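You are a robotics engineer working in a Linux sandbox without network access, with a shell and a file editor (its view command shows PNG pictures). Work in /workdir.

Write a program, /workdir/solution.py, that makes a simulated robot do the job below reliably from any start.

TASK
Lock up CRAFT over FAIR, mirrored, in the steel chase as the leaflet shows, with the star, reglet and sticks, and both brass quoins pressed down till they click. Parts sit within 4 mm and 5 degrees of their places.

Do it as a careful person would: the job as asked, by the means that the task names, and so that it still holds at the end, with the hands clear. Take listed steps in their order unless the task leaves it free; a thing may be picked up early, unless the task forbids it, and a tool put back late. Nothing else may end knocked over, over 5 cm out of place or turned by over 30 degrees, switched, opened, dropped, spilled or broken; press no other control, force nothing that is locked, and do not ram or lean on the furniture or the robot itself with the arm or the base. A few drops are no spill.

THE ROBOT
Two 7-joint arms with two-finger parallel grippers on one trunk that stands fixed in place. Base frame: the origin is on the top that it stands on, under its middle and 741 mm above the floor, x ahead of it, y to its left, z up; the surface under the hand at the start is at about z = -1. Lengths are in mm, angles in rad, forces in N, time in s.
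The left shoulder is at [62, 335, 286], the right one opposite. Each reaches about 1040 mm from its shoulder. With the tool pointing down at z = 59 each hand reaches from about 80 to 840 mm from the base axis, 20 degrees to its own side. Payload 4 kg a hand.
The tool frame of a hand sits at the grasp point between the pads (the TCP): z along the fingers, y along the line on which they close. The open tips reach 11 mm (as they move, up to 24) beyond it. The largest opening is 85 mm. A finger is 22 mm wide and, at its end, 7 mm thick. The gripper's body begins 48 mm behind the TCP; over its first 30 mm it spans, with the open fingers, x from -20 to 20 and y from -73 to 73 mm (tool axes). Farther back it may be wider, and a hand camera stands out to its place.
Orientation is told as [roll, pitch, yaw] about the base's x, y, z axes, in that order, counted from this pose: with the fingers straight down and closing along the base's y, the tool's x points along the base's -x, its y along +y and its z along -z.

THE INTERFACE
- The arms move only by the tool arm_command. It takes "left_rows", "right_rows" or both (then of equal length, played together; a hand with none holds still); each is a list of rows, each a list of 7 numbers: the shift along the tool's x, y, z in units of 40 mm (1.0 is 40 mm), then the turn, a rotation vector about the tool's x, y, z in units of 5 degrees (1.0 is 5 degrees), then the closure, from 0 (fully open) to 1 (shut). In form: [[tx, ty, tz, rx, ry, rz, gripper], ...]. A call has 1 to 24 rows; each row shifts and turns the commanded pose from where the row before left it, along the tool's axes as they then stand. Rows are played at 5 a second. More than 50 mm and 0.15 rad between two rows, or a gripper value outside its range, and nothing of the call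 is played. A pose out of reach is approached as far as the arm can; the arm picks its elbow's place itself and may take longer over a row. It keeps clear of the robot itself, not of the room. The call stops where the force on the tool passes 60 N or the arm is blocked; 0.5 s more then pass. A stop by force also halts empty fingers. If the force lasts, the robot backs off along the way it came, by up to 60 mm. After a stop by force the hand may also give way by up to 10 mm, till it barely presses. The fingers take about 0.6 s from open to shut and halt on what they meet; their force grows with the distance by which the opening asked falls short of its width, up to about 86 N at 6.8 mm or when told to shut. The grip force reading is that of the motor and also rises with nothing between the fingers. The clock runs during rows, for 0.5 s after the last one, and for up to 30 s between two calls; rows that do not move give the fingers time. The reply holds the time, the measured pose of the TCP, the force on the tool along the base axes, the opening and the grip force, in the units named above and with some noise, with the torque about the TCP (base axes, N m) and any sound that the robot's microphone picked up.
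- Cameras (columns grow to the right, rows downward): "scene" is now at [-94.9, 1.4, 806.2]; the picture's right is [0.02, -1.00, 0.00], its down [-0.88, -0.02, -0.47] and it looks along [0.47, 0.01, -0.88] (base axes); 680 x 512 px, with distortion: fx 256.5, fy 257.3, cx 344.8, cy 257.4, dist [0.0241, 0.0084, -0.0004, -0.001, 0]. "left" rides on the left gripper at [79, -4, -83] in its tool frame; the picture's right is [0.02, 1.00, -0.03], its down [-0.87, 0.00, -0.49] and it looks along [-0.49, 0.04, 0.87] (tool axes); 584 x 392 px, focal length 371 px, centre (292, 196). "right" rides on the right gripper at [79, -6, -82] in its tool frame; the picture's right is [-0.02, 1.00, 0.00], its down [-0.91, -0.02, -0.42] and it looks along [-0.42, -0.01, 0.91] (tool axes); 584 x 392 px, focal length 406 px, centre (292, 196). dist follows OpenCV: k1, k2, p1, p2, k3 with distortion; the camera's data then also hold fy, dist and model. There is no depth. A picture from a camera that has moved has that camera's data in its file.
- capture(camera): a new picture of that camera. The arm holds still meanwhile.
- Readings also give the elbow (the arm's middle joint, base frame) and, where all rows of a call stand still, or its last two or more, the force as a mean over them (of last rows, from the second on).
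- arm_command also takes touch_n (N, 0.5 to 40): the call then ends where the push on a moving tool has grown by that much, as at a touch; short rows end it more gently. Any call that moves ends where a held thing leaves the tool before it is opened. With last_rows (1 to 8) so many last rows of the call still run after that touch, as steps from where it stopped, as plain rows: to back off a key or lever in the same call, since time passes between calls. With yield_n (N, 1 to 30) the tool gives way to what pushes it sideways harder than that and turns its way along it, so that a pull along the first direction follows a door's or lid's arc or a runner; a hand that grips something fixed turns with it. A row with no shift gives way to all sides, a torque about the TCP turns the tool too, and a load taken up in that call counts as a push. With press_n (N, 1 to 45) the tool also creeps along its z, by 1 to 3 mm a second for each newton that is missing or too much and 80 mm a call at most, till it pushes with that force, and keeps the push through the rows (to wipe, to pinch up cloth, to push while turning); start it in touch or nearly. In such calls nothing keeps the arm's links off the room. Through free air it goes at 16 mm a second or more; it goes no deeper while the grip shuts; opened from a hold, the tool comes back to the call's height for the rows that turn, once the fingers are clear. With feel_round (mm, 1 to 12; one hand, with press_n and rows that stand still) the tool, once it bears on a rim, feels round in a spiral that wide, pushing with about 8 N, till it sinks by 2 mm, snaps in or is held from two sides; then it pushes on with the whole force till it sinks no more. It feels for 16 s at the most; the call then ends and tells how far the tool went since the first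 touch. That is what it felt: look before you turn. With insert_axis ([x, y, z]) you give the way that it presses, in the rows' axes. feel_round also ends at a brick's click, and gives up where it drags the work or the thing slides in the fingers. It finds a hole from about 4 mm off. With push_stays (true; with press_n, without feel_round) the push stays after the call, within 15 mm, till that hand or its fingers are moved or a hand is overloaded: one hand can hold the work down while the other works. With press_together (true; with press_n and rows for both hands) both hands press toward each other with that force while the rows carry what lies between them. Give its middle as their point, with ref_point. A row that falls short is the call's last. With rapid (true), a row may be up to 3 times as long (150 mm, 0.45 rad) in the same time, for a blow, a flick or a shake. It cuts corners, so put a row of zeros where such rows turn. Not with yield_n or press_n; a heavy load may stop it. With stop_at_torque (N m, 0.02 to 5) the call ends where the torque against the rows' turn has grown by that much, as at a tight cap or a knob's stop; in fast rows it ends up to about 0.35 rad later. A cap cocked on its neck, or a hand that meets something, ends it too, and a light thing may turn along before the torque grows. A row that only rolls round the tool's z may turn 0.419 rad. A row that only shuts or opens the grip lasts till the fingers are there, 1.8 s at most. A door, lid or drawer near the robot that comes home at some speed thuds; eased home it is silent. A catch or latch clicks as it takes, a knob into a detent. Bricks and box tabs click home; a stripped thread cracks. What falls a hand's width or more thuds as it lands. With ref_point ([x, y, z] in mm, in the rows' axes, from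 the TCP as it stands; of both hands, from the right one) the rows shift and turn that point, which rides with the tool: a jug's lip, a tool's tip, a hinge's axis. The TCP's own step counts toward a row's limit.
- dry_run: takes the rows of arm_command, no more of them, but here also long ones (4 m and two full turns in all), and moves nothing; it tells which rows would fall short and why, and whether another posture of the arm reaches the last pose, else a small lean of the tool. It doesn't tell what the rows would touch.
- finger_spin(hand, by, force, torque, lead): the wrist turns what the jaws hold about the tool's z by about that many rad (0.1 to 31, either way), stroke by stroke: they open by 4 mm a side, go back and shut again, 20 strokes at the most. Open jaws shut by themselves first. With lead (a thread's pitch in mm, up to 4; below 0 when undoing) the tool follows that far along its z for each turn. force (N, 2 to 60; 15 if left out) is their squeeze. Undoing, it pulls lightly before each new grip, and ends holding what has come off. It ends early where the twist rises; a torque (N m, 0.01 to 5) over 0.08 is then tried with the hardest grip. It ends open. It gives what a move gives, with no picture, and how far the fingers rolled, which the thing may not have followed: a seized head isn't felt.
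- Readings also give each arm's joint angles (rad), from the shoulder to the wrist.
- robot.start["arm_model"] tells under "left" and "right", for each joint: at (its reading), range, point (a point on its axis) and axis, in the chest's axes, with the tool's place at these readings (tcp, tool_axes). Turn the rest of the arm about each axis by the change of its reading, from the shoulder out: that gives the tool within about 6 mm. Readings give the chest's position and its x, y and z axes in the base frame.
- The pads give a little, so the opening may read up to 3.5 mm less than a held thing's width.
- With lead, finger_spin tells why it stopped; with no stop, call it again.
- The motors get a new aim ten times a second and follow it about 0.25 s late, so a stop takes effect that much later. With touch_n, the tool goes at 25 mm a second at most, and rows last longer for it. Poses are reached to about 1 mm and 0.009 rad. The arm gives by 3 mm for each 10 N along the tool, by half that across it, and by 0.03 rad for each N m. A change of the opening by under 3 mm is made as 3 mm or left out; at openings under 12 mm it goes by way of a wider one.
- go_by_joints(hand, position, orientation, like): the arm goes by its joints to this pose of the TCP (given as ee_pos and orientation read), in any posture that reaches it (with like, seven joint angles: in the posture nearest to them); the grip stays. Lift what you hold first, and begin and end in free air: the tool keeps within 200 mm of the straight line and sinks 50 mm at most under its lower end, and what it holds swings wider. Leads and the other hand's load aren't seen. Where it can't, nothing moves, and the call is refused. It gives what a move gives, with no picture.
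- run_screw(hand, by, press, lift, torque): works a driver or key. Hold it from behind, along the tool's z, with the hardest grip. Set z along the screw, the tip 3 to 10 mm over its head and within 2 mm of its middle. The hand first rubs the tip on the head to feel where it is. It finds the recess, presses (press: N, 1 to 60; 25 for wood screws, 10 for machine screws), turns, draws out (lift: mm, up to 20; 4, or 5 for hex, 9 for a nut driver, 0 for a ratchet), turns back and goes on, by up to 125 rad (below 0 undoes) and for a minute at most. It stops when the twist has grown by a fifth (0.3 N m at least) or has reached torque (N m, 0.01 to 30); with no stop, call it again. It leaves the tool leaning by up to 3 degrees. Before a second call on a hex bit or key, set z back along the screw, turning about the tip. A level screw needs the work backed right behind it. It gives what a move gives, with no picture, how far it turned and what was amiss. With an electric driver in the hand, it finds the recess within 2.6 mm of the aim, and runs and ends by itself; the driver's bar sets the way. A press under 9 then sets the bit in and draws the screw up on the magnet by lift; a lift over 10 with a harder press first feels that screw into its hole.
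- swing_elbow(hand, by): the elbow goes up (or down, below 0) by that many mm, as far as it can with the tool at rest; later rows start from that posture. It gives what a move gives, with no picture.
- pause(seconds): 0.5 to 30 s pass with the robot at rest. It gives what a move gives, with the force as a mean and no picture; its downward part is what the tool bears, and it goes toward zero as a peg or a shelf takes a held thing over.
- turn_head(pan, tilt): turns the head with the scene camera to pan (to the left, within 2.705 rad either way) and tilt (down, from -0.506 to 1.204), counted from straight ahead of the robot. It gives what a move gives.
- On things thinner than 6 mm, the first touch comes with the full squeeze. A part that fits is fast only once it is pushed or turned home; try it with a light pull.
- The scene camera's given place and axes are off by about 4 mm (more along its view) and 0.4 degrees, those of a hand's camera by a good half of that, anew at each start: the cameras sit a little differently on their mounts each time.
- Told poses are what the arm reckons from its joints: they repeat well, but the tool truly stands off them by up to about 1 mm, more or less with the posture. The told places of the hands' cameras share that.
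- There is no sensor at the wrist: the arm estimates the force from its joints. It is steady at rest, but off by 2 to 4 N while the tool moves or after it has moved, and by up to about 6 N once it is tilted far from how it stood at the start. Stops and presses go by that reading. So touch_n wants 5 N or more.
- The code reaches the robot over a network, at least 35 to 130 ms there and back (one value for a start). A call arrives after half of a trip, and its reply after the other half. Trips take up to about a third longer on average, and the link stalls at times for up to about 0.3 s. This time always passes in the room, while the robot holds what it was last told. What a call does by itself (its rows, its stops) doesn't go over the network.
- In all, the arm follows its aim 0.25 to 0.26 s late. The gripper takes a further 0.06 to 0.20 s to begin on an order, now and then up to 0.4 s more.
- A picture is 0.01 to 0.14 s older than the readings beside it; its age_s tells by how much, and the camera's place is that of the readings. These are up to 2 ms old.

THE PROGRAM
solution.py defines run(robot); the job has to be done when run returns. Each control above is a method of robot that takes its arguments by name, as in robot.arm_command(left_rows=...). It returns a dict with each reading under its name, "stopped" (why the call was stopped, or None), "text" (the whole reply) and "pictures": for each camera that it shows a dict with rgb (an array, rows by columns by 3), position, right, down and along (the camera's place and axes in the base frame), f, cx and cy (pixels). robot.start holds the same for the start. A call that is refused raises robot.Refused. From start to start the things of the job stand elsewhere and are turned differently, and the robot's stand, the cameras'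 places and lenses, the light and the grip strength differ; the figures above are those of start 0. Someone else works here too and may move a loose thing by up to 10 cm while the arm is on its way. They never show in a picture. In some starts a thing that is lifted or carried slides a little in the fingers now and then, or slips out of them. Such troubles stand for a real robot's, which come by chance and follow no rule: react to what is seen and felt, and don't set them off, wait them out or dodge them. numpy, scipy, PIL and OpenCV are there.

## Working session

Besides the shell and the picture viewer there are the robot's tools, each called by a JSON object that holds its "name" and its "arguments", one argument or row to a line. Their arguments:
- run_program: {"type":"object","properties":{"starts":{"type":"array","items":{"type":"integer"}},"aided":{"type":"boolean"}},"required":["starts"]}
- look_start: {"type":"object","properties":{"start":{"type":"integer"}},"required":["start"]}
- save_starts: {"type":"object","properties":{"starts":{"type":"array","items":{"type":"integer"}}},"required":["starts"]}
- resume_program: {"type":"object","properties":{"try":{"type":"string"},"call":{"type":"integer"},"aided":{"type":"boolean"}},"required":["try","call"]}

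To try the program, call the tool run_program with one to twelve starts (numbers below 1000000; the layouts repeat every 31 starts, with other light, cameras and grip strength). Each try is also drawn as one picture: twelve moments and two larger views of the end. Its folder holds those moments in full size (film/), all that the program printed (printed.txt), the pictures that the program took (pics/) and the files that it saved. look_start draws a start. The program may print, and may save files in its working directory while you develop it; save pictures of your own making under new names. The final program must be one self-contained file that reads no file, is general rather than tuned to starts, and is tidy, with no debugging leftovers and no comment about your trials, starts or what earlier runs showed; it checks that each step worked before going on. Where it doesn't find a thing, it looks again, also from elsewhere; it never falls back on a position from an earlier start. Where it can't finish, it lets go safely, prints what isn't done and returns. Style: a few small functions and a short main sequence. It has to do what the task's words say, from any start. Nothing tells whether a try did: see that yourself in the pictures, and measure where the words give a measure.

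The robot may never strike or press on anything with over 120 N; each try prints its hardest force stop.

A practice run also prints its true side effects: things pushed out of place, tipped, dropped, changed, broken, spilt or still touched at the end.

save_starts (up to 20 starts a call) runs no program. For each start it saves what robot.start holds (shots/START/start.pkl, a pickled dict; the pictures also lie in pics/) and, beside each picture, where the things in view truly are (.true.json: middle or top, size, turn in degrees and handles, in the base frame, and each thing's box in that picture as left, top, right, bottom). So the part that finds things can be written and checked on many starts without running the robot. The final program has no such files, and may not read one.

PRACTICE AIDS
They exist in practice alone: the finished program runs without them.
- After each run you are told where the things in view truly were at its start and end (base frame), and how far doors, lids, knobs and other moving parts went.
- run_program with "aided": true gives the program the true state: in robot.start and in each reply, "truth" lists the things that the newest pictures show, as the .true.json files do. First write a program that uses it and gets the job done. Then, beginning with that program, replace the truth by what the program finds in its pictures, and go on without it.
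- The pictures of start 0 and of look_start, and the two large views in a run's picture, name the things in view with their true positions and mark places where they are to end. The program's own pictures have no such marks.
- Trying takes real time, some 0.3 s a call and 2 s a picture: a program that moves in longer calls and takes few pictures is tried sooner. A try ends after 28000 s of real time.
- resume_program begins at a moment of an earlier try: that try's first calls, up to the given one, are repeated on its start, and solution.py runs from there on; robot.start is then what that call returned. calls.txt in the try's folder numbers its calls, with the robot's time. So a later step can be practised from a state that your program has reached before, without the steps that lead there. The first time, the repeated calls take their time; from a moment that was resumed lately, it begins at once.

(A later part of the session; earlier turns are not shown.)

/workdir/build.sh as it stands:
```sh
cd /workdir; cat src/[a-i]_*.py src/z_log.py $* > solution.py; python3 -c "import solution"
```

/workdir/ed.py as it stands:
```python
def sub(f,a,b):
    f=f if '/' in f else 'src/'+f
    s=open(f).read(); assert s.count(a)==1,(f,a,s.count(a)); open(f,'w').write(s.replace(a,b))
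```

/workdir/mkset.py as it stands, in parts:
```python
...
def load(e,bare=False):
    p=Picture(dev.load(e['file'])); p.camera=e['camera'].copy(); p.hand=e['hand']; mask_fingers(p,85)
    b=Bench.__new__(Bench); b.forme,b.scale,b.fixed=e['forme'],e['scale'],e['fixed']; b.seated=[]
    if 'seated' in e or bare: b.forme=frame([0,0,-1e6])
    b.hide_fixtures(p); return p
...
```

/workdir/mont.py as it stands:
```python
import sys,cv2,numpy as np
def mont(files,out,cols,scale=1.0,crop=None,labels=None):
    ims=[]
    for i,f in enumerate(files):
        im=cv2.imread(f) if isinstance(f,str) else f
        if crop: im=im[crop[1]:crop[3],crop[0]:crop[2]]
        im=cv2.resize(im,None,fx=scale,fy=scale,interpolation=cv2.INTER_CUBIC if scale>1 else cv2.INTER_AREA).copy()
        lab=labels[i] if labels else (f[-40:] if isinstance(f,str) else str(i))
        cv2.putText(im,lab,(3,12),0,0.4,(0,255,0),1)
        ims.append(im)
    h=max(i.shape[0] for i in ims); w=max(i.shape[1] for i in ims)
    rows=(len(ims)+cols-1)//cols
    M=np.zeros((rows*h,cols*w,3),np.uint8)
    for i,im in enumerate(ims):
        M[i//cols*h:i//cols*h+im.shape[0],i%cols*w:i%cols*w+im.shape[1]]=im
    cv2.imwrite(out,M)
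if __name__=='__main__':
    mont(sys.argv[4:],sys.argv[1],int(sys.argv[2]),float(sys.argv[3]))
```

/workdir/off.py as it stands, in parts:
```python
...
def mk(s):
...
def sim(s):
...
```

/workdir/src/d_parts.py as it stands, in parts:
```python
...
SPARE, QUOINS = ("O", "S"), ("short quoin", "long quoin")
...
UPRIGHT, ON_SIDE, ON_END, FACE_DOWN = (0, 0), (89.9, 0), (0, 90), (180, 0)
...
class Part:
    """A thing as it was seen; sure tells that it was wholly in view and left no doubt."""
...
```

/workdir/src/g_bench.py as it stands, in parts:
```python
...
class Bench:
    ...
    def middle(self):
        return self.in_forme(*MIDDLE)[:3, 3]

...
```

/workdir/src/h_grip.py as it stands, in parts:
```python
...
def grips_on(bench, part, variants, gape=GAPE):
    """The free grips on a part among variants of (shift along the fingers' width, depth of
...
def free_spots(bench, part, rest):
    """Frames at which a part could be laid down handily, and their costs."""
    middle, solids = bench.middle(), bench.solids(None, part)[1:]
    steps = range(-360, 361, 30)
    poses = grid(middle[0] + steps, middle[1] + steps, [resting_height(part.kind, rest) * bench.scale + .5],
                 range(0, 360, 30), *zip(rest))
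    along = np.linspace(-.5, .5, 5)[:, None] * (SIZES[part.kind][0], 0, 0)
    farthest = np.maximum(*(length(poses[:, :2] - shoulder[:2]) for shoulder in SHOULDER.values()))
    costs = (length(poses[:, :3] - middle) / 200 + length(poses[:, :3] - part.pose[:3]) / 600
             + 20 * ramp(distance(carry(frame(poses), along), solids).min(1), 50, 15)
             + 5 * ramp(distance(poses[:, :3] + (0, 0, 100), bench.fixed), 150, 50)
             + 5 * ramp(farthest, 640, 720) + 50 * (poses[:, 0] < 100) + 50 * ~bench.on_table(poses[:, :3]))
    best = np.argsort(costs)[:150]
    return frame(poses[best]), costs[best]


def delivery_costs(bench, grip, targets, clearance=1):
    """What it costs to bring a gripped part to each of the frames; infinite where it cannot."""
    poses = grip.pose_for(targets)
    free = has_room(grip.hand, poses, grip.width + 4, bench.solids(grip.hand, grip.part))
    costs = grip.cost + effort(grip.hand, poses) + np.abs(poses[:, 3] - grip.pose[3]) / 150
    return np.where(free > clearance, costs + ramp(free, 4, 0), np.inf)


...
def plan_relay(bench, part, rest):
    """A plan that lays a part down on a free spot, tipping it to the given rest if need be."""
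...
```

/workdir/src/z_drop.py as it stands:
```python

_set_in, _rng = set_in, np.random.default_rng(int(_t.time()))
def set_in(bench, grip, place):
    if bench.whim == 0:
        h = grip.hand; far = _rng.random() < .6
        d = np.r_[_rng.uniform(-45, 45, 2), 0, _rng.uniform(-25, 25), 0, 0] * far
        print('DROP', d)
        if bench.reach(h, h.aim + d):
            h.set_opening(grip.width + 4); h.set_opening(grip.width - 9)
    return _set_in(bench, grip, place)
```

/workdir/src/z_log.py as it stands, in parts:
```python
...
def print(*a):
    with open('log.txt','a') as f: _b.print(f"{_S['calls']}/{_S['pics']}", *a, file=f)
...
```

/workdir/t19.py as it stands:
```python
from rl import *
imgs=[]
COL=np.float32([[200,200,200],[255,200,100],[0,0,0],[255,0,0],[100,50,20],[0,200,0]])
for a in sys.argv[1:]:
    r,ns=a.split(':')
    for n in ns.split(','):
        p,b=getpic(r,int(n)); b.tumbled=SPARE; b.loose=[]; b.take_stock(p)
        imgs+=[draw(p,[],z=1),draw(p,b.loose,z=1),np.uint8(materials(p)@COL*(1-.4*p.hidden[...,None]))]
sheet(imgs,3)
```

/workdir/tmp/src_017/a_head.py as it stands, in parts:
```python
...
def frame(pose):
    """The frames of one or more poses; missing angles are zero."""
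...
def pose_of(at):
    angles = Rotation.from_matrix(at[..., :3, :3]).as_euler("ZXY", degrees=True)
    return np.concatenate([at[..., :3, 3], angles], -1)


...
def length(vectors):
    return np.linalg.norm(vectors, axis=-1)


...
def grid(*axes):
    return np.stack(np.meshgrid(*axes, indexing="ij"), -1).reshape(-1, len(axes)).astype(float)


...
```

```bash
cd /workdir && cat > t26.py <<'E'
from off import *
import off
_p=rl.plan_for
def pf(b,part,pl):
    plan=_p(b,part,pl)
    if part.kind==sys.argv[2]: print(part.pose.round(),plan and [(g.hand.name,g.pose.round().tolist(),round(g.width),pose_of(t).round().tolist()) for g,t in plan])
    return plan
off.plan_for=pf
print(sim(int(sys.argv[1])))
E
python3 t26.py 12 "short quoin"; python3 t26.py 4 "short quoin"
```

```text
[ 109. -184.    8.  -14.   90.    0.] [('left', [108.0, -187.0, 28.0, 166.0, 0.0, 0.0], 22, [240.0, -232.0, 8.0, -30.0, 90.0, -0.0])]
[ 109. -184.    8.  -14.   90.    0.] [('left', [108.0, -187.0, 28.0, 166.0, 0.0, 0.0], 22, [240.0, -232.0, 8.0, -30.0, 90.0, -0.0])]
[ 240. -232.    8.  -30.   90.   -0.] [('left', [238.0, -235.0, 28.0, 150.0, 0.0, 0.0], 22, [240.0, -232.0, 8.0, -30.0, 90.0, -0.0])]
[ 240. -232.    8.  -30.   90.   -0.] [('left', [238.0, -235.0, 28.0, 150.0, 0.0, 0.0], 22, [240.0, -232.0, 8.0, -30.0, 90.0, -0.0])]
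[ 240. -232.    8.  -30.   90.   -0.] [('left', [238.0, -235.0, 28.0, 150.0, 0.0, 0.0], 22, [240.0, -232.0, 8.0, -30.0, 90.0, -0.0])]
[ 240. -232.    8.  -30.   90.   -0.] [('left', [238.0, -235.0, 28.0, 150.0, 0.0, 0.0], 22, [240.0, -232.0, 8.0, -30.0, 90.0, -0.0])]
[ 240. -232.    8.  -30.   90.   -0.] [('left', [238.0, -235.0, 28.0, 150.0, 0.0, 0.0], 22, [240.0, -232.0, 8.0, -30.0, 90.0, -0.0])]
[ 240. -232.    8.  -30.   90.   -0.] [('left', [238.0, -235.0, 28.0, 150.0, 0.0, 0.0], 22, [240.0, -232.0, 8.0, -30.0, 90.0, -0.0])]
12 30s star:(36)r, I:(36)r, short quoin:rrrr, long quoin:(36)Hr
[892. -69.   8. 189.  90.   0.] [('right', [880.0, -68.0, 29.0, 189.0, -0.0, 30.0], 21, [510.0, 97.0, 8.0, -150.0, 90.0, -0.0])]
[892. -69.   8. 189.  90.   0.] [('right', [880.0, -68.0, 29.0, 189.0, -0.0, 30.0], 21, [510.0, 97.0, 8.0, -150.0, 90.0, -0.0])]
[ 510.   97.    8. -150.   90.   -0.] [('right', [503.0, 108.0, 26.0, 300.0, 0.0, -30.0], 48, [480.0, 97.0, 8.0, 180.0, 0.0, 0.0])]
[ 510.   97.    8. -150.   90.   -0.] [('right', [503.0, 108.0, 26.0, 300.0, 0.0, -30.0], 48, [480.0, 97.0, 8.0, 180.0, 0.0, 0.0])]
[480.  97.   8. 180.   0.   0.] [('right', [480.0, 97.0, 33.0, 180.0, 0.0, 0.0], 15, [427.0, -62.0, 52.0, -96.0, 0.0, 0.0])]
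[480.  97.   8. 180.   0.   0.] [('right', [480.0, 97.0, 33.0, 180.0, 0.0, 0.0], 15, [427.0, -62.0, 52.0, -96.0, 0.0, 0.0])]
4 17s reglet:r, R:(26)r, short quoin:rr, long quoin:(40)Hr
```

```bash
cd /workdir && cat > t27.py <<'E'
from off import *
b=mk(12); b.loose=[p for p in b.loose if p.kind in SPARE+('long quoin',)]; print([(p.kind,p.pose.round()) for p in b.loose], b.middle(), pose_of(b.forme), b.scale)
for yaw in range(-30,330,30):
    part=Part('short quoin',np.array([240,-232,7.5*b.scale,yaw,*ON_SIDE]),b.scale,100,True)
    spots,sc=free_spots(b,part,UPRIGHT)
    bites = part.pose[2] + np.array([4, 0, -2.5, -5])
    G=grips_on(b,part,grid((0,-2.5,2.5), bites[bites > 2], (0, -25, 25), range(-60, 61, 15)))
    G=[g for g in G if abs((spots[0]@g.hold)[2,1])<.1 and (spots[0]@g.hold)[2,2]>.45]
    c=sorted((delivery_costs(b,g,spots)+sc).min() for g in G)
    print(yaw,len(G),np.array(c[:5]),bool(plan_relay(b,part,UPRIGHT)))
E
python3 t27.py
```

```text
[('long quoin', array([ 209., -382.,    8.,   11.,   90.,    0.]))] [240. -52.   0.] [309.8   30.12   0.   -96.5    0.     0.  ] 1.059115128045678
-30 0 [] False
0 6 [8.64 8.7  8.71 8.77 9.19] True
30 42 [7.73 7.84 7.84 8.08 8.09] True
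60 42 [7.55 7.64 7.65 8.01 8.01] True
90 72 [7.58 7.59 7.59 7.96 7.96] True
120 54 [7.7  7.71 7.71 8.06 8.07] True
150 54 [7.9  7.92 7.93 8.26 8.27] True
180 84 [7.72 7.73 8.07 8.08 8.09] True
210 54 [7.64 7.65 7.99 8.01 8.14] True
240 18 [ 9.8  10.31 10.94   inf   inf] True
270 0 [] False
300 0 [] False
```

```bash
cd /workdir && python3 - <<'E'
from ed import sub
sub('h_grip.py','''    costs = (length(poses[:, :3] - middle) / 200 + length(poses[:, :3] - part.pose[:3]) / 600
''','''    moved = length(poses[:, :3] - part.pose[:3])
    unturned = (frame(poses) * frame(part.pose))[:, :3, :3].sum((1, 2)) > 1.3
    costs = (length(poses[:, :3] - middle) / 200 + moved / 600 + 8 * unturned * (moved < 90)
''')
E
sh build.sh src/z_drop.py && time python3 off.py
```

```text
0 7s F:(25), A:(25), short quoin:r, long quoin:Hr
1 12s short quoin:rr, long quoin:(40)Hr
2 23s T:(39)r, A:r, F:r, short quoin:r, long quoin:Hr
3 11s R:(39)r, short quoin:r, long quoin:Hr
4 16s reglet:r, R:(26)r, short quoin:rr, long quoin:(40)Hr
5 12s R:r, I:(26), short quoin:r, long quoin:Hr
6 11s R:r, long stick:r, short quoin:r, long quoin:(42)Hr
7 11s T:(25), A:(25), R:(45)r, A:(25), short stick:(37), short quoin:(25)r, long quoin:Hr
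8 6s A:?, long stick:x, short quoin:r, long quoin:Hr
9 15s R:(43)r, F:(43)r, short quoin:r, long quoin:Hr
10 10s short quoin:rr, long quoin:Hr
11 16s R:(39)r, reglet:(26)r, R:?, short quoin:r, long quoin:Hr
12 24s star:(36)r, I:(36)r, short quoin:rrr, long quoin:(36)Hr
13 15s star:(37)r, R:(39)r, short quoin:r, long quoin:Hr
14 6s R:(25), R:(25), A:x, short quoin:r, long quoin:Hr
15 12s R:(46)r, short quoin:r, long quoin:(24)Hr
16 17s F:r, C:x(43)r, F:?, short quoin:(43)r(23), long quoin:Hr
17 6s reglet:x, short stick:?, short quoin:r, long quoin:Hr
18 23s R:(44)r, reglet:r, R:r, short stick:(24)r, short quoin:r
19 16s A:r, A:r, short quoin:r, long quoin:Hr
20 17s F:r, I:r, short quoin:r, long quoin:Hr
21 10s A:(23)r, short quoin:r, long quoin:(39)Hr
22 6s short stick:(38)r, short quoin:r(23), long quoin:Hr
23 17s F:r, I:(38)r, A:?, short quoin:r, long quoin:Hr
24 14s T:r, short quoin:r, long quoin:Hr
25 19s R:(39)r, F:(37), short quoin:rrr, long quoin:Hr
26 7s I:x(41), short quoin:r, long quoin:Hr
27 16s reglet:(26), R:(26)r, F:?, short stick:(25), short quoin:rr, long quoin:Hr
28 11s R:(40)r, short quoin:r, long quoin:Hr
29 11s short stick:(24)r, short quoin:r, long quoin:rHr
30 12s A:(37)r, short stick:(25), short quoin:r, long quoin:Hr
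real	3m26.306s
user	6m40.615s
sys	0m0.377s
```

{"name": "run_program", "arguments": {
  "starts": [256],
  "aided": true
}}

```text
start 256: the program ran to its end; ended at 2976 s after 1613 calls; force stops 0; side effects: none; picture: runs/018_start256/film.png
truly, at the start (base frame, mm): letter c type block middle [414.0, 266.0, 3.0], turned -153.0 degrees; letter r type block middle [171.0, 28.0, 3.0], turned 133.0 degrees; letter f type block middle [249.0, 303.0, 3.0], turned -157.0 degrees; letter t type block middle [348.0, -173.0, 3.0], turned 15.0 degrees; letter f type block middle [119.0, -185.0, 3.0], turned -86.0 degrees; letter a type block middle [272.0, -142.0, 3.0], turned -3.0 degrees; letter i type block middle [424.0, -98.0, 3.0], turned 155.0 degrees; letter r type block middle [320.0, 267.0, 3.0], turned -13.0 degrees; star type block middle [148.0, 210.0, 3.0], turned 140.0 degrees; thin red reglet middle [459.0, 57.0, -1.0], turned 105.0 degrees; short spacing stick middle [238.0, -305.0, -1.0], turned 176.0 degrees; long spacing stick middle [265.0, 358.0, -1.0], turned 6.0 degrees; short quoin middle [493.0, -214.0, -1.0], turned -45.0 degrees; long quoin middle [324.0, 576.0, -1.0], turned -42.0 degrees; steel chase middle [311.0, 84.0, 1.0], turned -90.0 degrees; poster leaflet middle [604.0, 90.0, 121.0], turned -90.0 degrees
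truly, at the end (base frame, mm): letter c type block middle [352.0, 35.0, 7.0], turned -90.0 degrees; letter r type block middle [298.0, 117.0, 7.0], turned -90.0 degrees; letter a type block middle [298.0, 65.0, 7.0], turned -90.0 degrees; letter f type block middle [352.0, 136.0, 7.0], turned -90.0 degrees; letter t type block middle [352.0, 165.0, 7.0], turned -90.0 degrees; letter f type block middle [298.0, 33.0, 7.0], turned -90.0 degrees; letter a type block middle [352.0, 103.0, 7.0], turned -90.0 degrees; letter i type block middle [298.0, 92.0, 7.0], turned -90.0 degrees; letter r type block middle [352.0, 67.0, 7.0], turned -90.0 degrees; star type block middle [298.0, 157.0, 7.0], turned 0.0 degrees; thin red reglet middle [325.0, 98.0, 3.0], turned 90.0 degrees; short spacing stick middle [324.0, 10.0, 3.0], turned 180.0 degrees; long spacing stick middle [268.0, 91.0, 3.0], turned 90.0 degrees; short quoin middle [324.0, -6.0, 7.0], turned -90.0 degrees; long quoin middle [251.0, 98.0, 7.0], turned 89.0 degrees; letter o type block middle [453.0, 332.0, 3.0], turned -84.0 degrees
```

```bash
cd /workdir; grep -v "posture\|   chase\|plan \|slide \|down \|held " runs/018_start256/log.txt | cut -c1-250 | sed -n '/ T 0 /,$p'
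```

```text
94/21 T 0 237.4
98/22    saw [('T', [348, -173, 14, 0, 0], 288, True, 191)]
103/22    gap 44.8 44.8 64.0 [ 2.6 -0.4  2. ] [-0.25  0.58 -0.18]
107/23 TROUBLE the T has left the fingers
113/24 T 1 271.0
135/31     fallen [([343, 149, 13, -113, -3, -3], 244, 240), ([345, 148, 13, 66, -6, 3], 161, 159), ([344, 149, 17, 69, 3, -177], 143, 141), ([343, 149, 15, -111, -3, -3], 215, 214), ([344, 149, 15, 68, 3, 3], 165, 161), ([344, 149, 16, 68, 3, 0], 14
135/31    CHECK T [ 15.2   -7.68   0.   -21.04   0.     0.  ] 240
135/31    pick out 1035
137/31    by left [350. 147.  40. 159.   0. -15.] 12 [-0.    0.    2.09]
141/31    gap 29.6 29.7 53.0 [ 0.2 -0.1  1.5] [-0.46 -0.17  0.3 ]
148/32   search [ 171. -146.    0.]
151/33    saw [('T', [191, -127, 240, 0, 0], 260, True, 176)]
155/34    saw [('T', [191, -127, 240, 0, 0], 285, True, 196)]
160/34    gap 44.8 44.8 63.7 [0.7 1.4 0.9] [0.37 0.03 0.06]
173/37    CHECK T [ 0.6 -0.6  0.  -0.   0.   0. ] 278
173/37 F 0 385.3
176/37    STRAIGHTEN left [-2.73 -0.38 -1.59  1.68 -0.39  1.47  0.52]
183/38    saw [('F', [249, 303, 202, 0, 0], 287, True, 185)]
188/38    gap 44.8 44.8 64.4 [ 1.7 -0.1  0.1] [0.   1.15 1.12]
192/39 DROP [-0.  0.  0. -0.  0.  0.]
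196/39 TROUBLE the F has left the fingers
202/40 F 1 434.7
224/47     fallen [([341, 125, 15, -90, 0, -3], 260, 249), ([341, 126, 15, -90, 0, -3], 257, 253), ([341, 124, 15, 90, 3, 0], 150, 146), ([341, 125, 15, -90, 0, 174], 132, 127), ([348, 133, 13, 179, 9, 0], 122, 108), ([341, 126, 14, -90, 0, -3], 250,
224/47    CHECK F [  9.66 -10.43   0.    -0.11   0.     0.  ] 253
224/47    pick out 532
227/47    by left [341. 126.  45.  90.   0.   0.] 12 [0.   0.   8.59]
231/47    gap 42.0 44.8 54.8 [1.8 3.  6.2] [ 0.51 -0.05  2.67]
238/48   search [ 171. -146.    0.]
241/49    saw [('F', [188, -126, 270, 0, 0], 269, True, 191)]
245/50    saw [('F', [188, -126, 270, 0, 0], 286, True, 204)]
250/50    gap 36.4 44.8 0.0 [-0.2  0.6  2.5] [-0.36  0.62 -0.24]
251/50 TROUBLE the F is not between the fingers
255/50    STRAIGHTEN left [-2.74 -0.34 -1.66  1.67 -0.34  1.45  0.46]
257/50 F 2 551.3
280/57     fallen [([223, -70, 12, -93, 0, -156], 41, 36), ([223, -70, 10, 90, 3, 156], 42, 38), ([222, -70, 10, -90, 0, 15], 83, 36), ([229, -66, 8, 0, -6, 162], 24, 22), ([230, -65, 11, -179, 12, -165], 24, 22), ([225, -70, 11, 66, 54, -45], 35, 13
280/57    CHECK F [ 205.18 -130.01   -4.77   -0.03   -0.     15.  ] 83
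284/58    saw [('F', [222, -74, 272, 0, 0], 294, True, 214)]
288/59    saw [('F', [222, -73, 272, 0, 0], 304, True, 201)]
293/59    gap 44.8 44.8 64.4 [0.3 0.8 1.2] [0.06 0.72 0.26]
306/62    CHECK F [-0.6  0.   0.   0.5  0.   0. ] 254
306/62 A 0 643.8
309/62    STRAIGHTEN left [-2.74 -0.38 -1.6   1.67 -0.39  1.47  0.52]
316/63    saw [('A', [272, -142, -3, 0, 0], 354, True, 218)]
321/63    gap 44.8 44.8 63.8 [ 1.2 -0.6  0.9] [0.66 0.15 0.46]
325/64 DROP [42.94 12.98  0.   -0.44  0.    0.  ]
329/64 TROUBLE the A has left the fingers
334/65 A 1 689.2
356/72     fallen [([414, 122, 20, -99, -33, -177], 155, 126), ([414, 122, 20, 81, 33, 177], 155, 126), ([416, 122, 17, -102, -27, 0], 206, 127), ([410, 119, 22, 171, -3, -30], 145, 111), ([410, 119, 22, -9, 0, -150], 123, 115), ([410, 119, 22, 171, 
356/72    CHECK A [-19.67  64.59   2.5  -11.98 -27.     0.  ] 206
356/72    pick out 540
358/72    by left [416. 122.  42. 168.   0.   3.] 12 [-0.    0.    2.09]
362/72    gap 36.8 36.5 52.1 [0.7 0.6 2.5] [-0.24  0.51  0.82]
369/73   search [ 321. -146.    0.]
372/74    saw [('A', [340, -126, 240, 0, 0], 323, True, 197)]
376/75    saw [('A', [340, -125, 242, 0, 0], 341, True, 230)]
381/75    gap 45.2 44.8 64.3 [ 2.5 -0.3  0.9] [-0.09  0.34  0.26]
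394/78    CHECK A [ 1.2  0.6  0.  -0.   0.   0. ] 315
394/78 R 0 798.8
397/78    STRAIGHTEN left [-1.74  0.5  -1.61  1.67  0.5   1.5  -0.58]
403/79    saw [('R', [320, 267, 348, 0, 0], 397, True, 288)]
408/79    gap 44.8 44.8 63.6 [-0.2  1.6  1.6] [ 0.11  0.45 -0.34]
410/80 TROUBLE the R has left the fingers
415/81 R 1 831.3
437/88     fallen [([310, 238, 33, -37, 77, -116], 18, 12), ([307, 238, 36, -1, 77, 154], 16, 7), ([310, 238, 36, 136, 3, 90], 13, 13), ([182, 29, 18, -39, 78, -90], 11, 8), ([182, 29, 18, -41, 78, -90], 11, 8), ([306, 238, 37, 5, 75, 143], 19, 9)]
437/88    CHECK R [-170.05  -45.71   22.35   94.47   75.12  143.43] 19
437/88   search [291. 334.   0.]
440/89    saw [('R', [309, 264, 340, 0, 0], 323, True, 275)]
444/90    saw [('R', [307, 263, 340, 0, 0], 397, True, 291)]
449/90    gap 44.8 44.8 64.2 [2.6 2.  2.2] [0.21 0.27 0.66]
462/93    CHECK R [ 0.6 -0.6  0.  -0.   0.   0. ] 333
462/93 C 0 922.5
466/94    saw [('C', [414, 266, 206, 0, 0], 308, True, 268)]
471/94    gap 45.2 44.8 64.1 [1.4 2.1 2.6] [-0.37 -0.02  0.16]
475/95 DROP [-0. -0.  0.  0.  0.  0.]
479/95 TROUBLE the C has left the fingers
485/96 C 1 956.1
507/103     fallen [([348, 32, 15, -92, 0, -9], 216, 196), ([348, 32, 15, 90, 0, 6], 187, 165), ([348, 32, 15, -90, 0, -12], 189, 172), ([348, 32, 20, -98, -6, 156], 110, 101), ([347, 32, 14, 90, 3, 12], 164, 144), ([348, 32, 15, -92, 0, -9], 220, 19
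507/103    CHECK C [ 3.07 -4.11  0.   -1.56  0.   -9.  ] 220
507/103 reglet 0 984.1
511/104    saw [('reglet', [463, 57, 101, 0, 0], 257, True, 85)]
516/104    gap 8.8 9.0 64.4 [1.8 0.6 1.9] [-0.6   0.01 -0.22]
520/105 DROP [ 4.91 25.35  0.    3.24  0.    0.  ]
524/105 TROUBLE the reglet has left the fingers
530/106 reglet 1 1048.4
552/113     fallen [([307, 114, 24, 94, 0, -7], 304, 273), ([307, 114, 24, 94, 0, -7], 304, 273), ([307, 114, 24, 94, 0, -7], 304, 273), ([307, 114, 23, 94, 0, -6], 274, 244), ([307, 114, 23, 94, 0, -6], 274, 244), ([307, 114, 23, 94, 0, -6], 274, 24
552/113    CHECK reglet [ -16.12  -17.94   11.25 -176.25    0.     -6.65] 304
552/113    pick out 2144
555/113    by left [307. 111.  49.  94.   0.  -7.] 12 [ 0.   -0.    0.41]
559/113    gap 8.8 9.0 65.5 [-0.3  0.4  0. ] [ 0.06 -0.29 -0.08]
566/114   search [ 171. -146.    0.]
569/115    saw [('reglet', [191, -126, 120, 0, 0], 259, True, 177)]
573/116    saw [('reglet', [191, -126, 120, 0, 0], 251, True, 168)]
578/116    gap 9.2 9.0 64.8 [0.7 0.6 0.8] [0.21 0.28 0.58]
596/119    CHECK reglet [ 1.8 -0.6  0.  -0.   0.   0. ] 242
596/119 star 0 1174.7
599/119    STRAIGHTEN left [-2.74 -0.3  -1.69  1.68 -0.31  1.43  0.42]
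606/120    saw [('star', [148, 210, 50, 0, 0], 388, True, 181)]
611/120    gap 44.8 44.8 64.2 [ 1.6 -1.8  1.7] [ 0.21 -0.67 -0.18]
615/121 DROP [30.26 10.3   0.    6.51  0.    0.  ]
619/121 TROUBLE the star has left the fingers
625/122 star 1 1222.2
648/129     fallen [([281, 140, 27, 178, -9, 156], 228, 209), ([281, 140, 27, -2, 9, -156], 228, 209), ([281, 140, 27, 178, -9, 153], 198, 182), ([281, 140, 27, -2, 9, -153], 198, 182), ([281, 140, 27, -86, -24, -168], 227, 208), ([281, 140, 27, 94, 
648/129    CHECK star [ 16.66 -17.44  11.98 -91.58  -9.   156.  ] 228
648/129    pick out 1884
650/129    by left [290. 136.  48. 178.  -9. -24.] 12 [ 0.    0.   -2.09]
654/129    gap 45.2 44.8 63.3 [ 1.5 -0.2 -0.5] [-0.26  0.17 -0.46]
661/130   search [ 291. -116.    0.]
664/131    saw [('star', [282, -96, 0, 180, 0], 275, True, 144), ('star', [-90, -81, 0, 0, 90], 147, False, 99)]
668/132    saw [('star', [281, -95, 0, 180, 0], 267, True, 118)]
673/132    gap 44.8 44.8 63.8 [ 1.5  0.5 -1.2] [-0.19 -0.87  0.58]
684/134    saw [('star', [311, -96, 240, 0, 90], 140, True, 133)]
689/134    gap 44.8 44.8 64.4 [ 1.1 -0.1  1.1] [0.21 0.34 0.54]
700/136    saw [('star', [311, -125, 60, 0, 0], 395, True, 217)]
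705/136    gap 44.8 44.8 63.7 [-0.4  0.6  1.9] [0.17 0.17 0.46]
718/139    CHECK star [ 1.2 -0.6  0.  -0.   0.   0. ] 380
718/139 R 0 1385.8
721/139    STRAIGHTEN left [-2.73 -0.47 -1.49  1.67 -0.46  1.52  0.61]
728/140    saw [('R', [171, 28, 134, 0, 0], 367, True, 266)]
733/140    gap 45.2 44.8 64.4 [ 1.5 -2.3  5.6] [-0.94 -0.45 -0.18]
737/141 DROP [-0.  0.  0. -0.  0.  0.]
741/141 TROUBLE the R has left the fingers
747/142 R 1 1434.2
769/149     fallen [([292, 109, 13, -87, -3, 0], 261, 261), ([293, 109, 12, 93, -3, -6], 195, 189), ([293, 109, 13, -87, 3, 0], 261, 260), ([288, 113, 13, 2, -6, -6], 135, 134), ([293, 108, 17, -87, 9, 171], 97, 91), ([293, 109, 12, -89, 3, 0], 231, 
769/149    CHECK R [ 7.83 -5.45 -1.25  1.48  0.    0.  ] 261
769/149    pick out 40
772/149    by left [293. 116.  44.  91.   0.   0.] 12 [-7.    0.    8.59]
776/149    gap 45.2 44.8 63.5 [0.9 0.7 3.7] [-0.01  0.09  0.32]
783/150   search [ 231. -146.    0.]
786/151    saw [('R', [251, -126, 270, 0, 0], 364, True, 288), ('reglet', [-86, -78, 90, 0, 0], 172, False, 72)]
790/152    saw [('R', [251, -126, 271, 0, 0], 376, True, 261)]
795/152    gap 44.8 44.8 63.9 [1.3 2.1 1.1] [-0.1  -0.25 -0.34]
808/155    CHECK R [ 0.6 -0.6  0.  -0.5  0.   0. ] 323
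808/155 I 0 1541.7
810/155    STRAIGHTEN left [-1.74  0.43 -1.53  1.67  0.43  1.46 -0.5 ]
816/156    saw [('I', [424, -99, 155, 0, 0], 202, True, 119)]
821/156    gap 44.8 44.8 63.8 [1.5 0.7 1.4] [0.73 0.21 0.52]
825/157 DROP [-41.16  11.36   0.    21.7    0.     0.  ]
829/157 TROUBLE the I has left the fingers
835/158    STRAIGHTEN right [-1.68  0.3  -1.32  1.67  0.29  1.41 -0.34]
837/158 I 1 1590.8
859/165     fallen [([258, 79, 25, -45, -21, 129], 128, 76), ([258, 79, 25, -45, -18, 129], 122, 77), ([258, 79, 25, 135, 18, -129], 122, 77), ([257, 78, 24, 135, 21, 126], 114, 95), ([259, 80, 25, -43, -15, 129], 122, 76), ([259, 80, 25, 136, 15, -1
859/165    CHECK I [ 12.53 -39.91  10.43  44.96 -21.   129.  ] 128
859/165    pick out 360
861/165    by left [271.  69.  42. 209. -36.   4.] 12 [-2.01  7.    2.24]
865/165    gap 25.6 24.7 53.9 [1.3 1.7 3. ] [1.22 0.12 2.  ]
872/166   search [ 321. -116.    0.]
875/167    saw [('I', [340, -96, 269, 0, 90], 137, True, 95)]
879/168    saw [('I', [339, -99, 270, 0, 90], 105, True, 101)]
884/168    gap 45.2 44.8 63.7 [ 0.9 -0.8  1.4] [-0.16  0.59  0.46]
895/170    saw [('I', [281, -96, 90, 0, 0], 188, True, 131)]
900/170    gap 44.8 44.8 63.6 [-0.1  0.3  2. ] [ 0.56 -0.63  0.96]
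902/171 TROUBLE the I has left the fingers
908/172    STRAIGHTEN left [-1.7   0.29 -1.32  1.67  0.28  1.41 -0.32]
910/172 I 2 1726.3
932/179     fallen [([332, 192, 8, 93, 3, -21], 15, 7), ([332, 192, 8, -87, -3, 21], 15, 7), ([332, 192, 8, 93, 3, -21], 16, 8), ([332, 192, 8, -87, -3, 21], 16, 8), ([327, -5, 13, -90, 0, 180], 6, 6), ([327, -5, 13, 90, 0, -180], 6, 6)]
932/179    CHECK I [ -99.86   34.14   -6.25 -177.06    3.    -21.  ] 16
932/179   search [ 291. -175.    0.]
935/180    saw [('I', [282, -94, 86, 0, 0], 178, True, 121)]
939/181    saw [('I', [281, -93, 86, 0, 0], 185, True, 140)]
944/181    gap 45.2 44.8 63.9 [0.5 2.3 1.4] [-0.2   0.    0.36]
957/184    CHECK I [ 1.2 -0.   0.   0.   0.   0. ] 169
957/184 A 0 1817.8
962/185    saw [('A', [165, 483, 58, 0, 0], 420, True, 301), ('O', [257, 231, 75, 0, 0], 131, False, 130)]
967/185    gap 44.8 44.8 63.3 [ 0.5  1.5 -0.5] [ 0.48 -0.19 -0.11]
971/186 TROUBLE the A has left the fingers
976/187 A 1 1851.0
976/187   search [201. 515.   0.]
979/188    saw [('A', [179, 478, 68, 0, 0], 344, True, 222)]
983/189    saw [('A', [179, 477, 68, 0, 0], 413, True, 296)]
988/189    gap 44.8 44.8 63.8 [1.2 1.8 0.3] [-0.22 -0.48  0.39]
1000/191    saw [('A', [251, -94, 30, 0, 0], 353, True, 220)]
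1005/191    gap 44.8 44.8 63.7 [ 0.3 -0.6  1.4] [-0.11 -0.31 -0.04]
1007/192 TROUBLE the A has left the fingers
1013/193 A 2 1913.7
1035/200     fallen [([258, 228, 22, -21, 72, 180], 0, 1), ([257, 228, 14, 177, 90, 0], 1, 1), ([257, 231, 12, 74, 3, 129], 0, -1), ([257, 229, 13, -4, 87, 180], 1, 0), ([255, 230, 12, -64, 83, -116], 1, 1), ([255, 229, 8, 92, 3, 84], 0, 0)]
1035/200    CHECK A [-163.07  -41.71   -0.15  -93.02   89.9     0.  ] 1
1035/200   search [ 201. -146.    0.]
1039/201    saw [('reglet', [-87, -162, 90, 0, 0], 282, False, 105), ('A', [252, -91, 11, 0, 0], 328, True, 205)]
1041/201    dry left (row 7: the arm would meet the robot's body; short by 6.0 mm and 0.052
1041/201    no way left False [186. -72. 291. 100.  -0.  24.] [ 194. -103.  114.  191.    0.   24.]
1044/202    saw [('A', [252, -91, 10, 0, 0], 349, True, 228)]
1049/202    gap 44.8 44.8 64.0 [1.8 0.8 1.1] [0.6  0.62 0.46]
1062/205    CHECK A [0.  0.  0.  0.5 0.  0. ] 260
1062/205 F 0 2009.7
1064/205    STRAIGHTEN left [-2.81 -0.25 -1.83  1.68 -0.24  1.41  0.34]
1071/206    saw [('F', [119, -185, 275, 0, 0], 291, True, 201)]
1076/206    gap 44.8 44.8 63.8 [1.2 0.1 0.7] [ 1.01 -0.55  0.56]
1080/207 DROP [44.83 35.34  0.   10.13  0.    0.  ]
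1084/207 TROUBLE the F has left the fingers
1090/208 F 1 2056.6
1112/215     fallen [([342, 59, 39, -78, 3, -3], 132, 129), ([337, 61, 34, 54, 73, -44], 4, 0), ([337, 61, 34, 54, 73, -44], 4, 1), ([342, 59, 39, 104, 0, -3], 31, 27), ([342, 59, 39, -78, 0, 180], 13, 13), ([256, 227, 10, 75, -18, -6], 1, 0)]
1112/215    CHECK F [-26.27  42.52  24.05  12.02   0.     0.  ] 129
1112/215    pick out 2160
1114/215    by left [347.  61.  64. 192.   0. -15.] 12 [-0.   -0.    2.09]
1118/215    gap 28.0 28.1 52.3 [ 1.   0.9 -1.4] [0.19 0.58 0.13]
1125/216   search [ 201. -116.    0.]
1128/217    saw [('F', [222, -97, 298, 0, 0], 261, True, 185)]
1132/218    saw [('F', [221, -96, 299, 0, 0], 286, True, 199)]
1137/218    gap 45.2 44.8 64.4 [0.9 0.5 2.1] [-0.27 -0.01  0.46]
1150/221    CHECK F [ 1.2 -1.2  0.   1.   0.   0. ] 219
1150/221 short stick 0 2162.5
1154/222    saw [('short stick', [238, -305, -4, 0, 0], 164, True, 92)]
1159/222    gap 13.6 13.4 50.2 [0.7 0.4 0.4] [ 0.15 -0.06  0.29]
1163/223 DROP [36.91 -0.19  0.   -0.97  0.    0.  ]
1167/223 TROUBLE the short stick has left the fingers
1173/224 short stick 1 2191.5
1195/231     fallen [([354, -8, 29, 178, -3, -1], 106, 101), ([355, -9, 27, 179, 6, 1], 104, 101), ([354, -7, 29, 178, -3, -3], 106, 101), ([354, -8, 29, -2, 3, 3], 108, 102), ([355, -8, 29, -2, 3, 3], 108, 102), ([354, -7, 29, -1, 6, 1], 105, 101)]
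1195/231    CHECK short stick [-29.52  19.68  16.55 177.82   3.     2.7 ] 108
1195/231    pick out 1800
1197/231    by left [356.  -9.  54. 178.  -3.  -3.] 12 [-0.   -0.    0.41]
1201/231    gap 13.6 13.4 56.6 [0.4 1.8 2.1] [0.19 0.35 0.01]
1208/232   search [ 321. -116.    0.]
1211/233    saw [('short stick', [312, -96, 0, 0, 0], 154, True, 91)]
1215/234    saw [('short stick', [311, -96, 0, 0, 0], 178, True, 141)]
1220/234    gap 13.6 13.4 54.4 [1.3 0.9 0.8] [-0.36  0.04  0.19]
1236/236    touch 0.4 [ 0.7 -0.7  1.4] False
1240/237    CHECK short stick [ 1.2  1.8  0.  -0.   0.   0. ] 183
1240/237 long stick 0 2299.1
1243/237    STRAIGHTEN left [-2.83 -0.24 -1.86  1.68 -0.23  1.4   0.33]
1249/238    saw [('long stick', [264, 358, 6, 0, 0], 344, True, 194)]
1257/238    gap 13.6 13.4 45.6 [ 1.8 -1.   1.3] [-1.34  0.66  0.65]
1261/239 DROP [-0.  0.  0. -0.  0.  0.]
1265/239 TROUBLE the long stick has left the fingers
1271/240 long stick 1 2353.6
1293/247     fallen [([249, 85, 28, 88, 0, -1], 302, 302), ([249, 85, 29, 88, 3, -1], 302, 301), ([250, 86, 30, -88, 78, 176], 260, 237), ([250, 86, 30, -88, 78, 176], 260, 237), ([249, 86, 28, 88, 0, 0], 298, 298), ([249, 85, 28, 88, 0, 0], 303, 303
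1293/247    CHECK long stick [  6.37 -20.06  15.3  178.45   0.     0.  ] 303
1293/247    pick out 2196
1296/247    by left [249.  85.  53.  88.   0.   0.] 12 [ 0.   -0.    0.41]
1300/247    gap 13.6 13.4 47.2 [0.6 1.4 1.2] [-0.17  0.4  -0.4 ]
1307/248   search [ 171. -145.    0.]
1310/249    saw [('long stick', [192, -126, 120, 0, 0], 357, True, 297)]
1314/250    saw [('long stick', [191, -125, 120, 0, 0], 359, True, 309), ('reglet', [-86, -168, 90, 0, 0], 106, False, 58)]
1319/250    gap 13.6 13.4 49.4 [ 3.1 -0.4  0.8] [-0.45 -0.27  0.29]
1321/251 TROUBLE the long stick has left the fingers
1327/252 long stick 2 2461.2
1350/259     fallen [([179, -103, 10, 121, 9, 3], 62, 53), ([177, -103, 7, -58, 66, 178], 63, 39), ([180, -103, 9, 120, 6, 0], 57, 53), ([183, -103, 15, 120, 48, 0], 53, 39), ([151, -55, 7, 122, 15, 10], -3, -13), ([153, -55, 10, -65, 57, -176], -4, 
1350/259    CHECK long stick [193.43 -92.15  -5.42  31.43  66.09 178.27] 63
1350/259   search [ 171. -146.    0.]
1353/260    saw [('long stick', [190, -125, 120, 0, 0], 363, True, 283)]
1357/261    saw [('long stick', [190, -125, 120, 0, 0], 365, True, 319), ('reglet', [-86, -107, 90, 0, 0], 103, False, 96)]
1362/261    gap 13.6 13.4 45.9 [-0.1  1.8  1.6] [-0.15 -0.48  0.29]
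1379/263    touch 0.6 [0.6 1.5 1.9] False
1383/264    CHECK long stick [ 3. -3.  0.  0.  0.  0.] 272
1383/264 short quoin 0 2566.1
1386/264    STRAIGHTEN left [-2.74 -0.35 -1.63  1.68 -0.36  1.45  0.48]
1392/265    saw [('short quoin', [495, -217, 225, 90, 0], 160, True, 112)]
1396/265 TROUBLE the fingers met something at the short quoin
1399/265 short quoin 1 2601.9
1403/266    saw [('short quoin', [495, -217, 226, 90, 0], 160, True, 113)]
1407/266 TROUBLE the fingers met something at the short quoin
1410/266 short quoin 2 2624.0
1414/267    saw [('short quoin', [495, -217, 226, 90, 0], 157, True, 110)]
1418/267 TROUBLE the fingers met something at the short quoin
1421/267 short quoin 3 2645.7
1425/268    saw [('short quoin', [495, -217, 226, 90, 0], 158, True, 112)]
1429/268 TROUBLE the fingers met something at the short quoin
1432/268 short quoin 4 2667.5
1436/269    saw [('short quoin', [495, -216, 226, 90, 0], 154, True, 111)]
1441/269    gap 53.2 53.0 52.0 [-0.5  0.3  0.5] [-0.55  0.43  0.2 ]
1452/271    saw [('O', [415, -169, 69, 90, 0], 197, True, 46), ('short quoin', [402, -96, 31, 0, 0], 142, True, 97)]
1457/271    gap 17.2 16.8 55.7 [ 2.2 -1.   1.5] [-0.1   0.02  0.11]
1470/273    touch 1.2 [ 2.  -0.6  2.7] False
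1471/273    ! ['heard: snap']
1471/273    press -0.1 [-1.3 -4.9 20.7] True
1475/274    CHECK short quoin [ 0.  0.  0. -0.  0.  0.] 120
1475/274 long quoin 0 2731.2
1483/275    saw [('long quoin', [326, 578, 318, 90, 0], 245, True, 176)]
1491/275    gap 23.6 23.5 55.0 [0.8 1.  2.1] [-0.23 -0.58  0.42]
1502/276    gap 17.2 16.8 53.0 [2.1 1.3 2.7] [ 0.11  0.29 -1.55]
1518/278    saw [('O', [415, -168, 75, 90, 0], 165, True, 26), ('long quoin', [370, -97, 0, 0, 0], 198, True, 154)]
1523/278    gap 17.2 16.8 51.6 [-0.2 -0.6  1.8] [ 0.16 -0.21  0.21]
1527/279 DROP [ 0. -0.  0. -0.  0.  0.]
1531/279 TROUBLE the long quoin has left the fingers
1537/280 long quoin 1 2834.6
1559/287     fallen [([253, 95, 22, 90, -3, 14], 209, 182), ([253, 95, 22, -90, 3, -14], 209, 182), ([252, 96, 24, -43, 72, 131], 183, 156), ([253, 95, 22, 90, -3, 14], 186, 161), ([253, 95, 22, -90, 3, -14], 186, 161), ([252, 96, 24, -43, 72, 131], 
1559/287    CHECK long quoin [  2.95   0.95   8.75 179.48  -3.    14.27] 209
1559/287    pick out 714
1562/287    by left [251.  75.  51.  90.  -3.  -1.] 12 [-20.    -0.     0.41]
1566/287    gap 17.2 16.8 53.0 [2.7 0.7 2.1] [ 0.08 -0.17 -0.26]
1573/288   search [141. 154.   0.]
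1576/289    saw [('long quoin', [162, 143, 90, 0, 0], 204, True, 141)]
1579/289    STRAIGHTEN left [-1.71  0.58 -1.7   1.67  0.58  1.56 -0.68]
1586/290    saw [('long quoin', [162, 143, 90, 0, 0], 207, True, 148)]
1591/290    gap 17.2 16.8 54.6 [1.2 0.4 1.7] [-0.47 -0.46 -0.09]
1604/292    touch 1.4 [ 2.1 -1.6  2.1] False
1605/292    press 1.1 [ 0.1 -6.7 20. ] False
1606/292    ! ['heard: snap']
1606/292    press -0.1 [ -2.3 -10.3  30.9] True
1610/293    CHECK long quoin [-0.6  0.   0.   0.   0.   0. ] 222
1613/293 END 3186 946
```

```bash
cd /workdir && sed -n '/short quoin 0 /,/^1452/p' runs/018_start256/log.txt | grep -v posture | cut -c1-260; python3 rl.py 3 1 018_start256:265,269,270,151,201,250
```

```text
1383/264 short quoin 0 2566.1
1386/264    STRAIGHTEN left [-2.74 -0.35 -1.63  1.68 -0.36  1.45  0.48]
1389/264   plan [('right', [483.0, -205.0, 23.0, 136.0, 0.0, 45.0], 53.0, [324.0, -162.0, 26.0, 150.0, -0.0, -45.0])]
1392/265    saw [('short quoin', [495, -217, 225, 90, 0], 160, True, 112)]
1393/265   plan [('right', [483.0, -205.0, 23.0, 135.0, 0.0, 45.0], 53.0, [409.0, -107.0, 26.0, 120.0, 0.0, -45.0])]
1396/265 TROUBLE the fingers met something at the short quoin
1399/265 short quoin 1 2601.9
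1400/265   plan [('right', [483.0, -205.0, 23.0, 135.0, 0.0, 45.0], 53.0, [324.0, -162.0, 26.0, 150.0, 0.0, -45.0])]
1403/266    saw [('short quoin', [495, -217, 226, 90, 0], 160, True, 113)]
1404/266   plan [('right', [483.0, -205.0, 25.0, 135.0, 0.0, 45.0], 53.0, [410.0, -110.0, 26.0, 120.0, 0.0, -45.0])]
1407/266 TROUBLE the fingers met something at the short quoin
1410/266 short quoin 2 2624.0
1411/266   plan [('right', [483.0, -205.0, 25.0, 135.0, 0.0, 45.0], 53.0, [326.0, -163.0, 26.0, 150.0, 0.0, -45.0])]
1414/267    saw [('short quoin', [495, -217, 226, 90, 0], 157, True, 110)]
1415/267   plan [('right', [483.0, -205.0, 23.0, 136.0, 0.0, 45.0], 53.0, [409.0, -107.0, 26.0, 120.0, -0.0, -45.0])]
1418/267 TROUBLE the fingers met something at the short quoin
1421/267 short quoin 3 2645.7
1422/267   plan [('right', [483.0, -205.0, 25.0, 136.0, 0.0, 45.0], 53.0, [326.0, -163.0, 26.0, 150.0, -0.0, -45.0])]
1425/268    saw [('short quoin', [495, -217, 226, 90, 0], 158, True, 112)]
1426/268   plan [('right', [483.0, -205.0, 25.0, 135.0, 0.0, 45.0], 53.0, [410.0, -110.0, 26.0, 120.0, 0.0, -45.0])]
1429/268 TROUBLE the fingers met something at the short quoin
1432/268 short quoin 4 2667.5
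1433/268   plan [('right', [485.0, -207.0, 25.0, 135.0, 0.0, 45.0], 53.0, [326.0, -163.0, 23.0, 150.0, 0.0, -45.0])]
1436/269    saw [('short quoin', [495, -216, 226, 90, 0], 154, True, 111)]
1437/269   plan [('right', [485.0, -206.0, 25.0, 136.0, 0.0, 45.0], 53.0, [410.0, -110.0, 23.0, 120.0, -0.0, -45.0])]
1441/269    gap 53.2 53.0 52.0 [-0.5  0.3  0.5] [-0.55  0.43  0.2 ]
1449/270   plan [('right', [401.0, -95.0, 34.0, 210.0, 0.0, 0.0], 16.8, [330.0, -6.0, 77.0, 180.0, 0.0, 0.0])]
1452/271    saw [('O', [415, -169, 69, 90, 0], 197, True, 46), ('short quoin', [402, -96, 31, 0, 0], 142, True, 97)]
```

View /tmp/m.png

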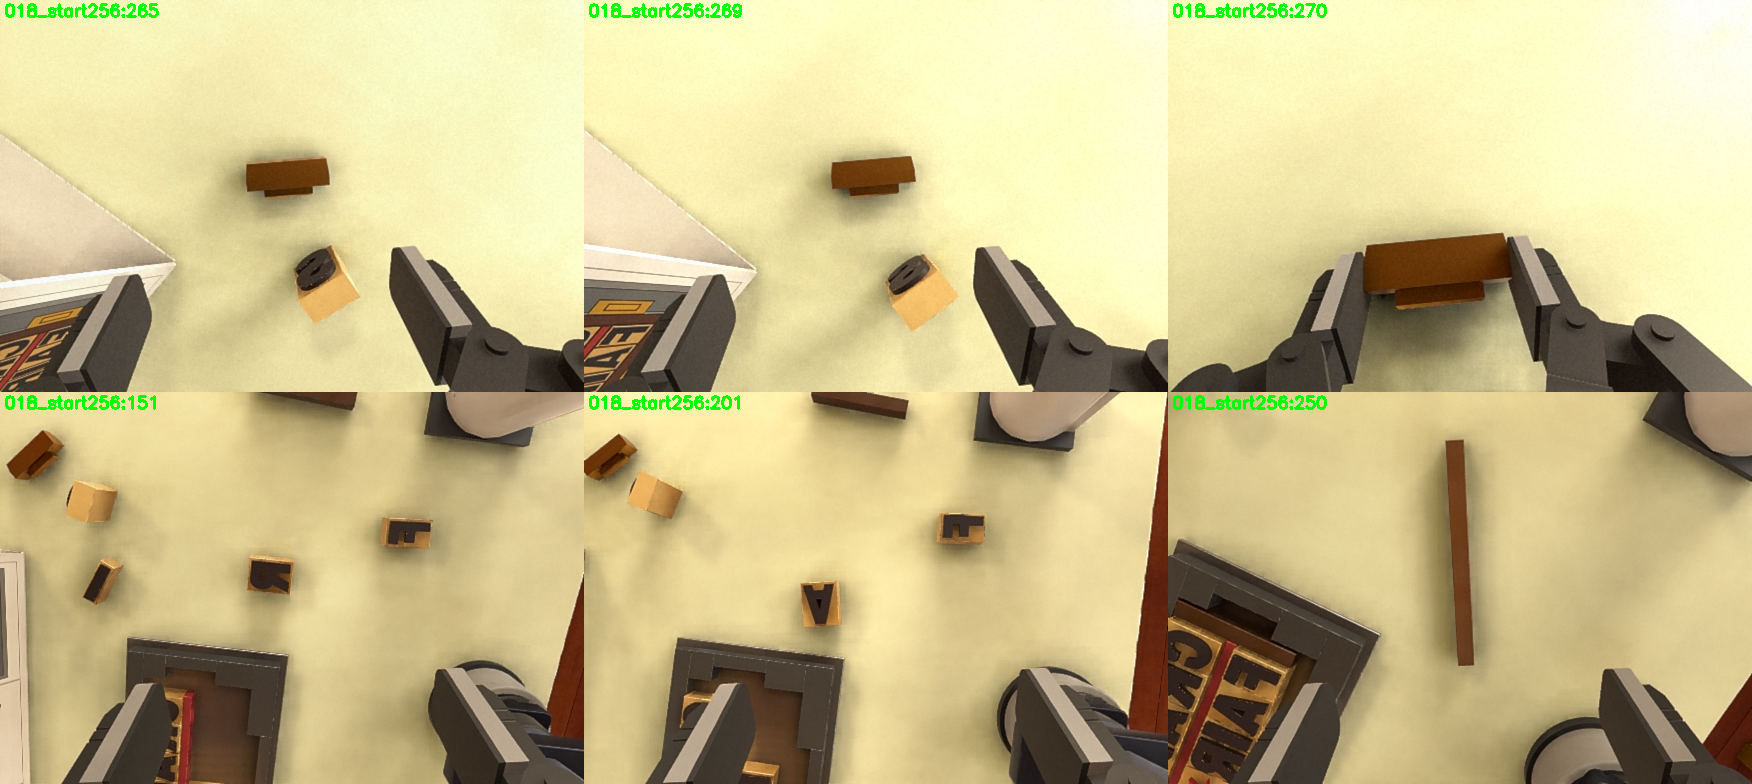

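```bash
cd /workdir && python3 - <<'E'
from rl import *
M=pickle.load(open('runs/018_start256/meta.pkl','rb')); last=None
for n,m in enumerate(M,1):
    cur=[(k,p.round().tolist(),round(float(s),2),round(sc),bool(su)) for k,p,s,sc,su in m['loose'] if length(p[:2]-(420,-165))<30]
    if cur!=last: print(n,cur); last=cur
E
python3 t19.py 018_start256:265,269,151,271 | cut -c1-300; sed -n 1394,1398p runs/018_start256/calls.txt
```

```text
1 []
15 [('S', [430.0, -179.0, 22.0, 75.0, 90.0, 0.0], 1.09, 173, True)]
272 [('O', [415.0, -169.0, 22.0, 69.0, 90.0, 0.0], 1.06, 197, True)]
279 [('O', [415.0, -168.0, 22.0, 75.0, 90.0, 0.0], 1.06, 165, True)]
   saw [('S', [430, -178, 74, 90, 0], 272, True, 100), ('short quoin', [495, -217, 225, 90, 0], 160, True, 112)]
   saw [('O', [426, -180, 78, 90, 0], 209, True, 66), ('short quoin', [495, -216, 226, 90, 0], 154, True, 111)]
   saw [('R', [251, -126, 270, 0, 0], 364, True, 288), ('reglet', [-86, -78, 90, 0, 0], 172, False, 72), ('S', [429, -178, 76, 90, 0], 196, True, 32), ('short quoin', [494, -216, 226, 90, 0], 186, False, 166), ('F', [120, -185, 274, 0, 0], 280, True, 192), ('O', [212, -316, 86, 180, 0], 52, False, 5
   saw [('O', [415, -169, 69, 90, 0], 197, True, 46), ('short quoin', [402, -96, 31, 0, 0], 142, True, 97)]
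1394 2591.0 s dry_run
1395 2593.0 s arm_command
1396 2595.4 s arm_command
1397 2597.1 s arm_command
1398 2597.2 s dry_run
```

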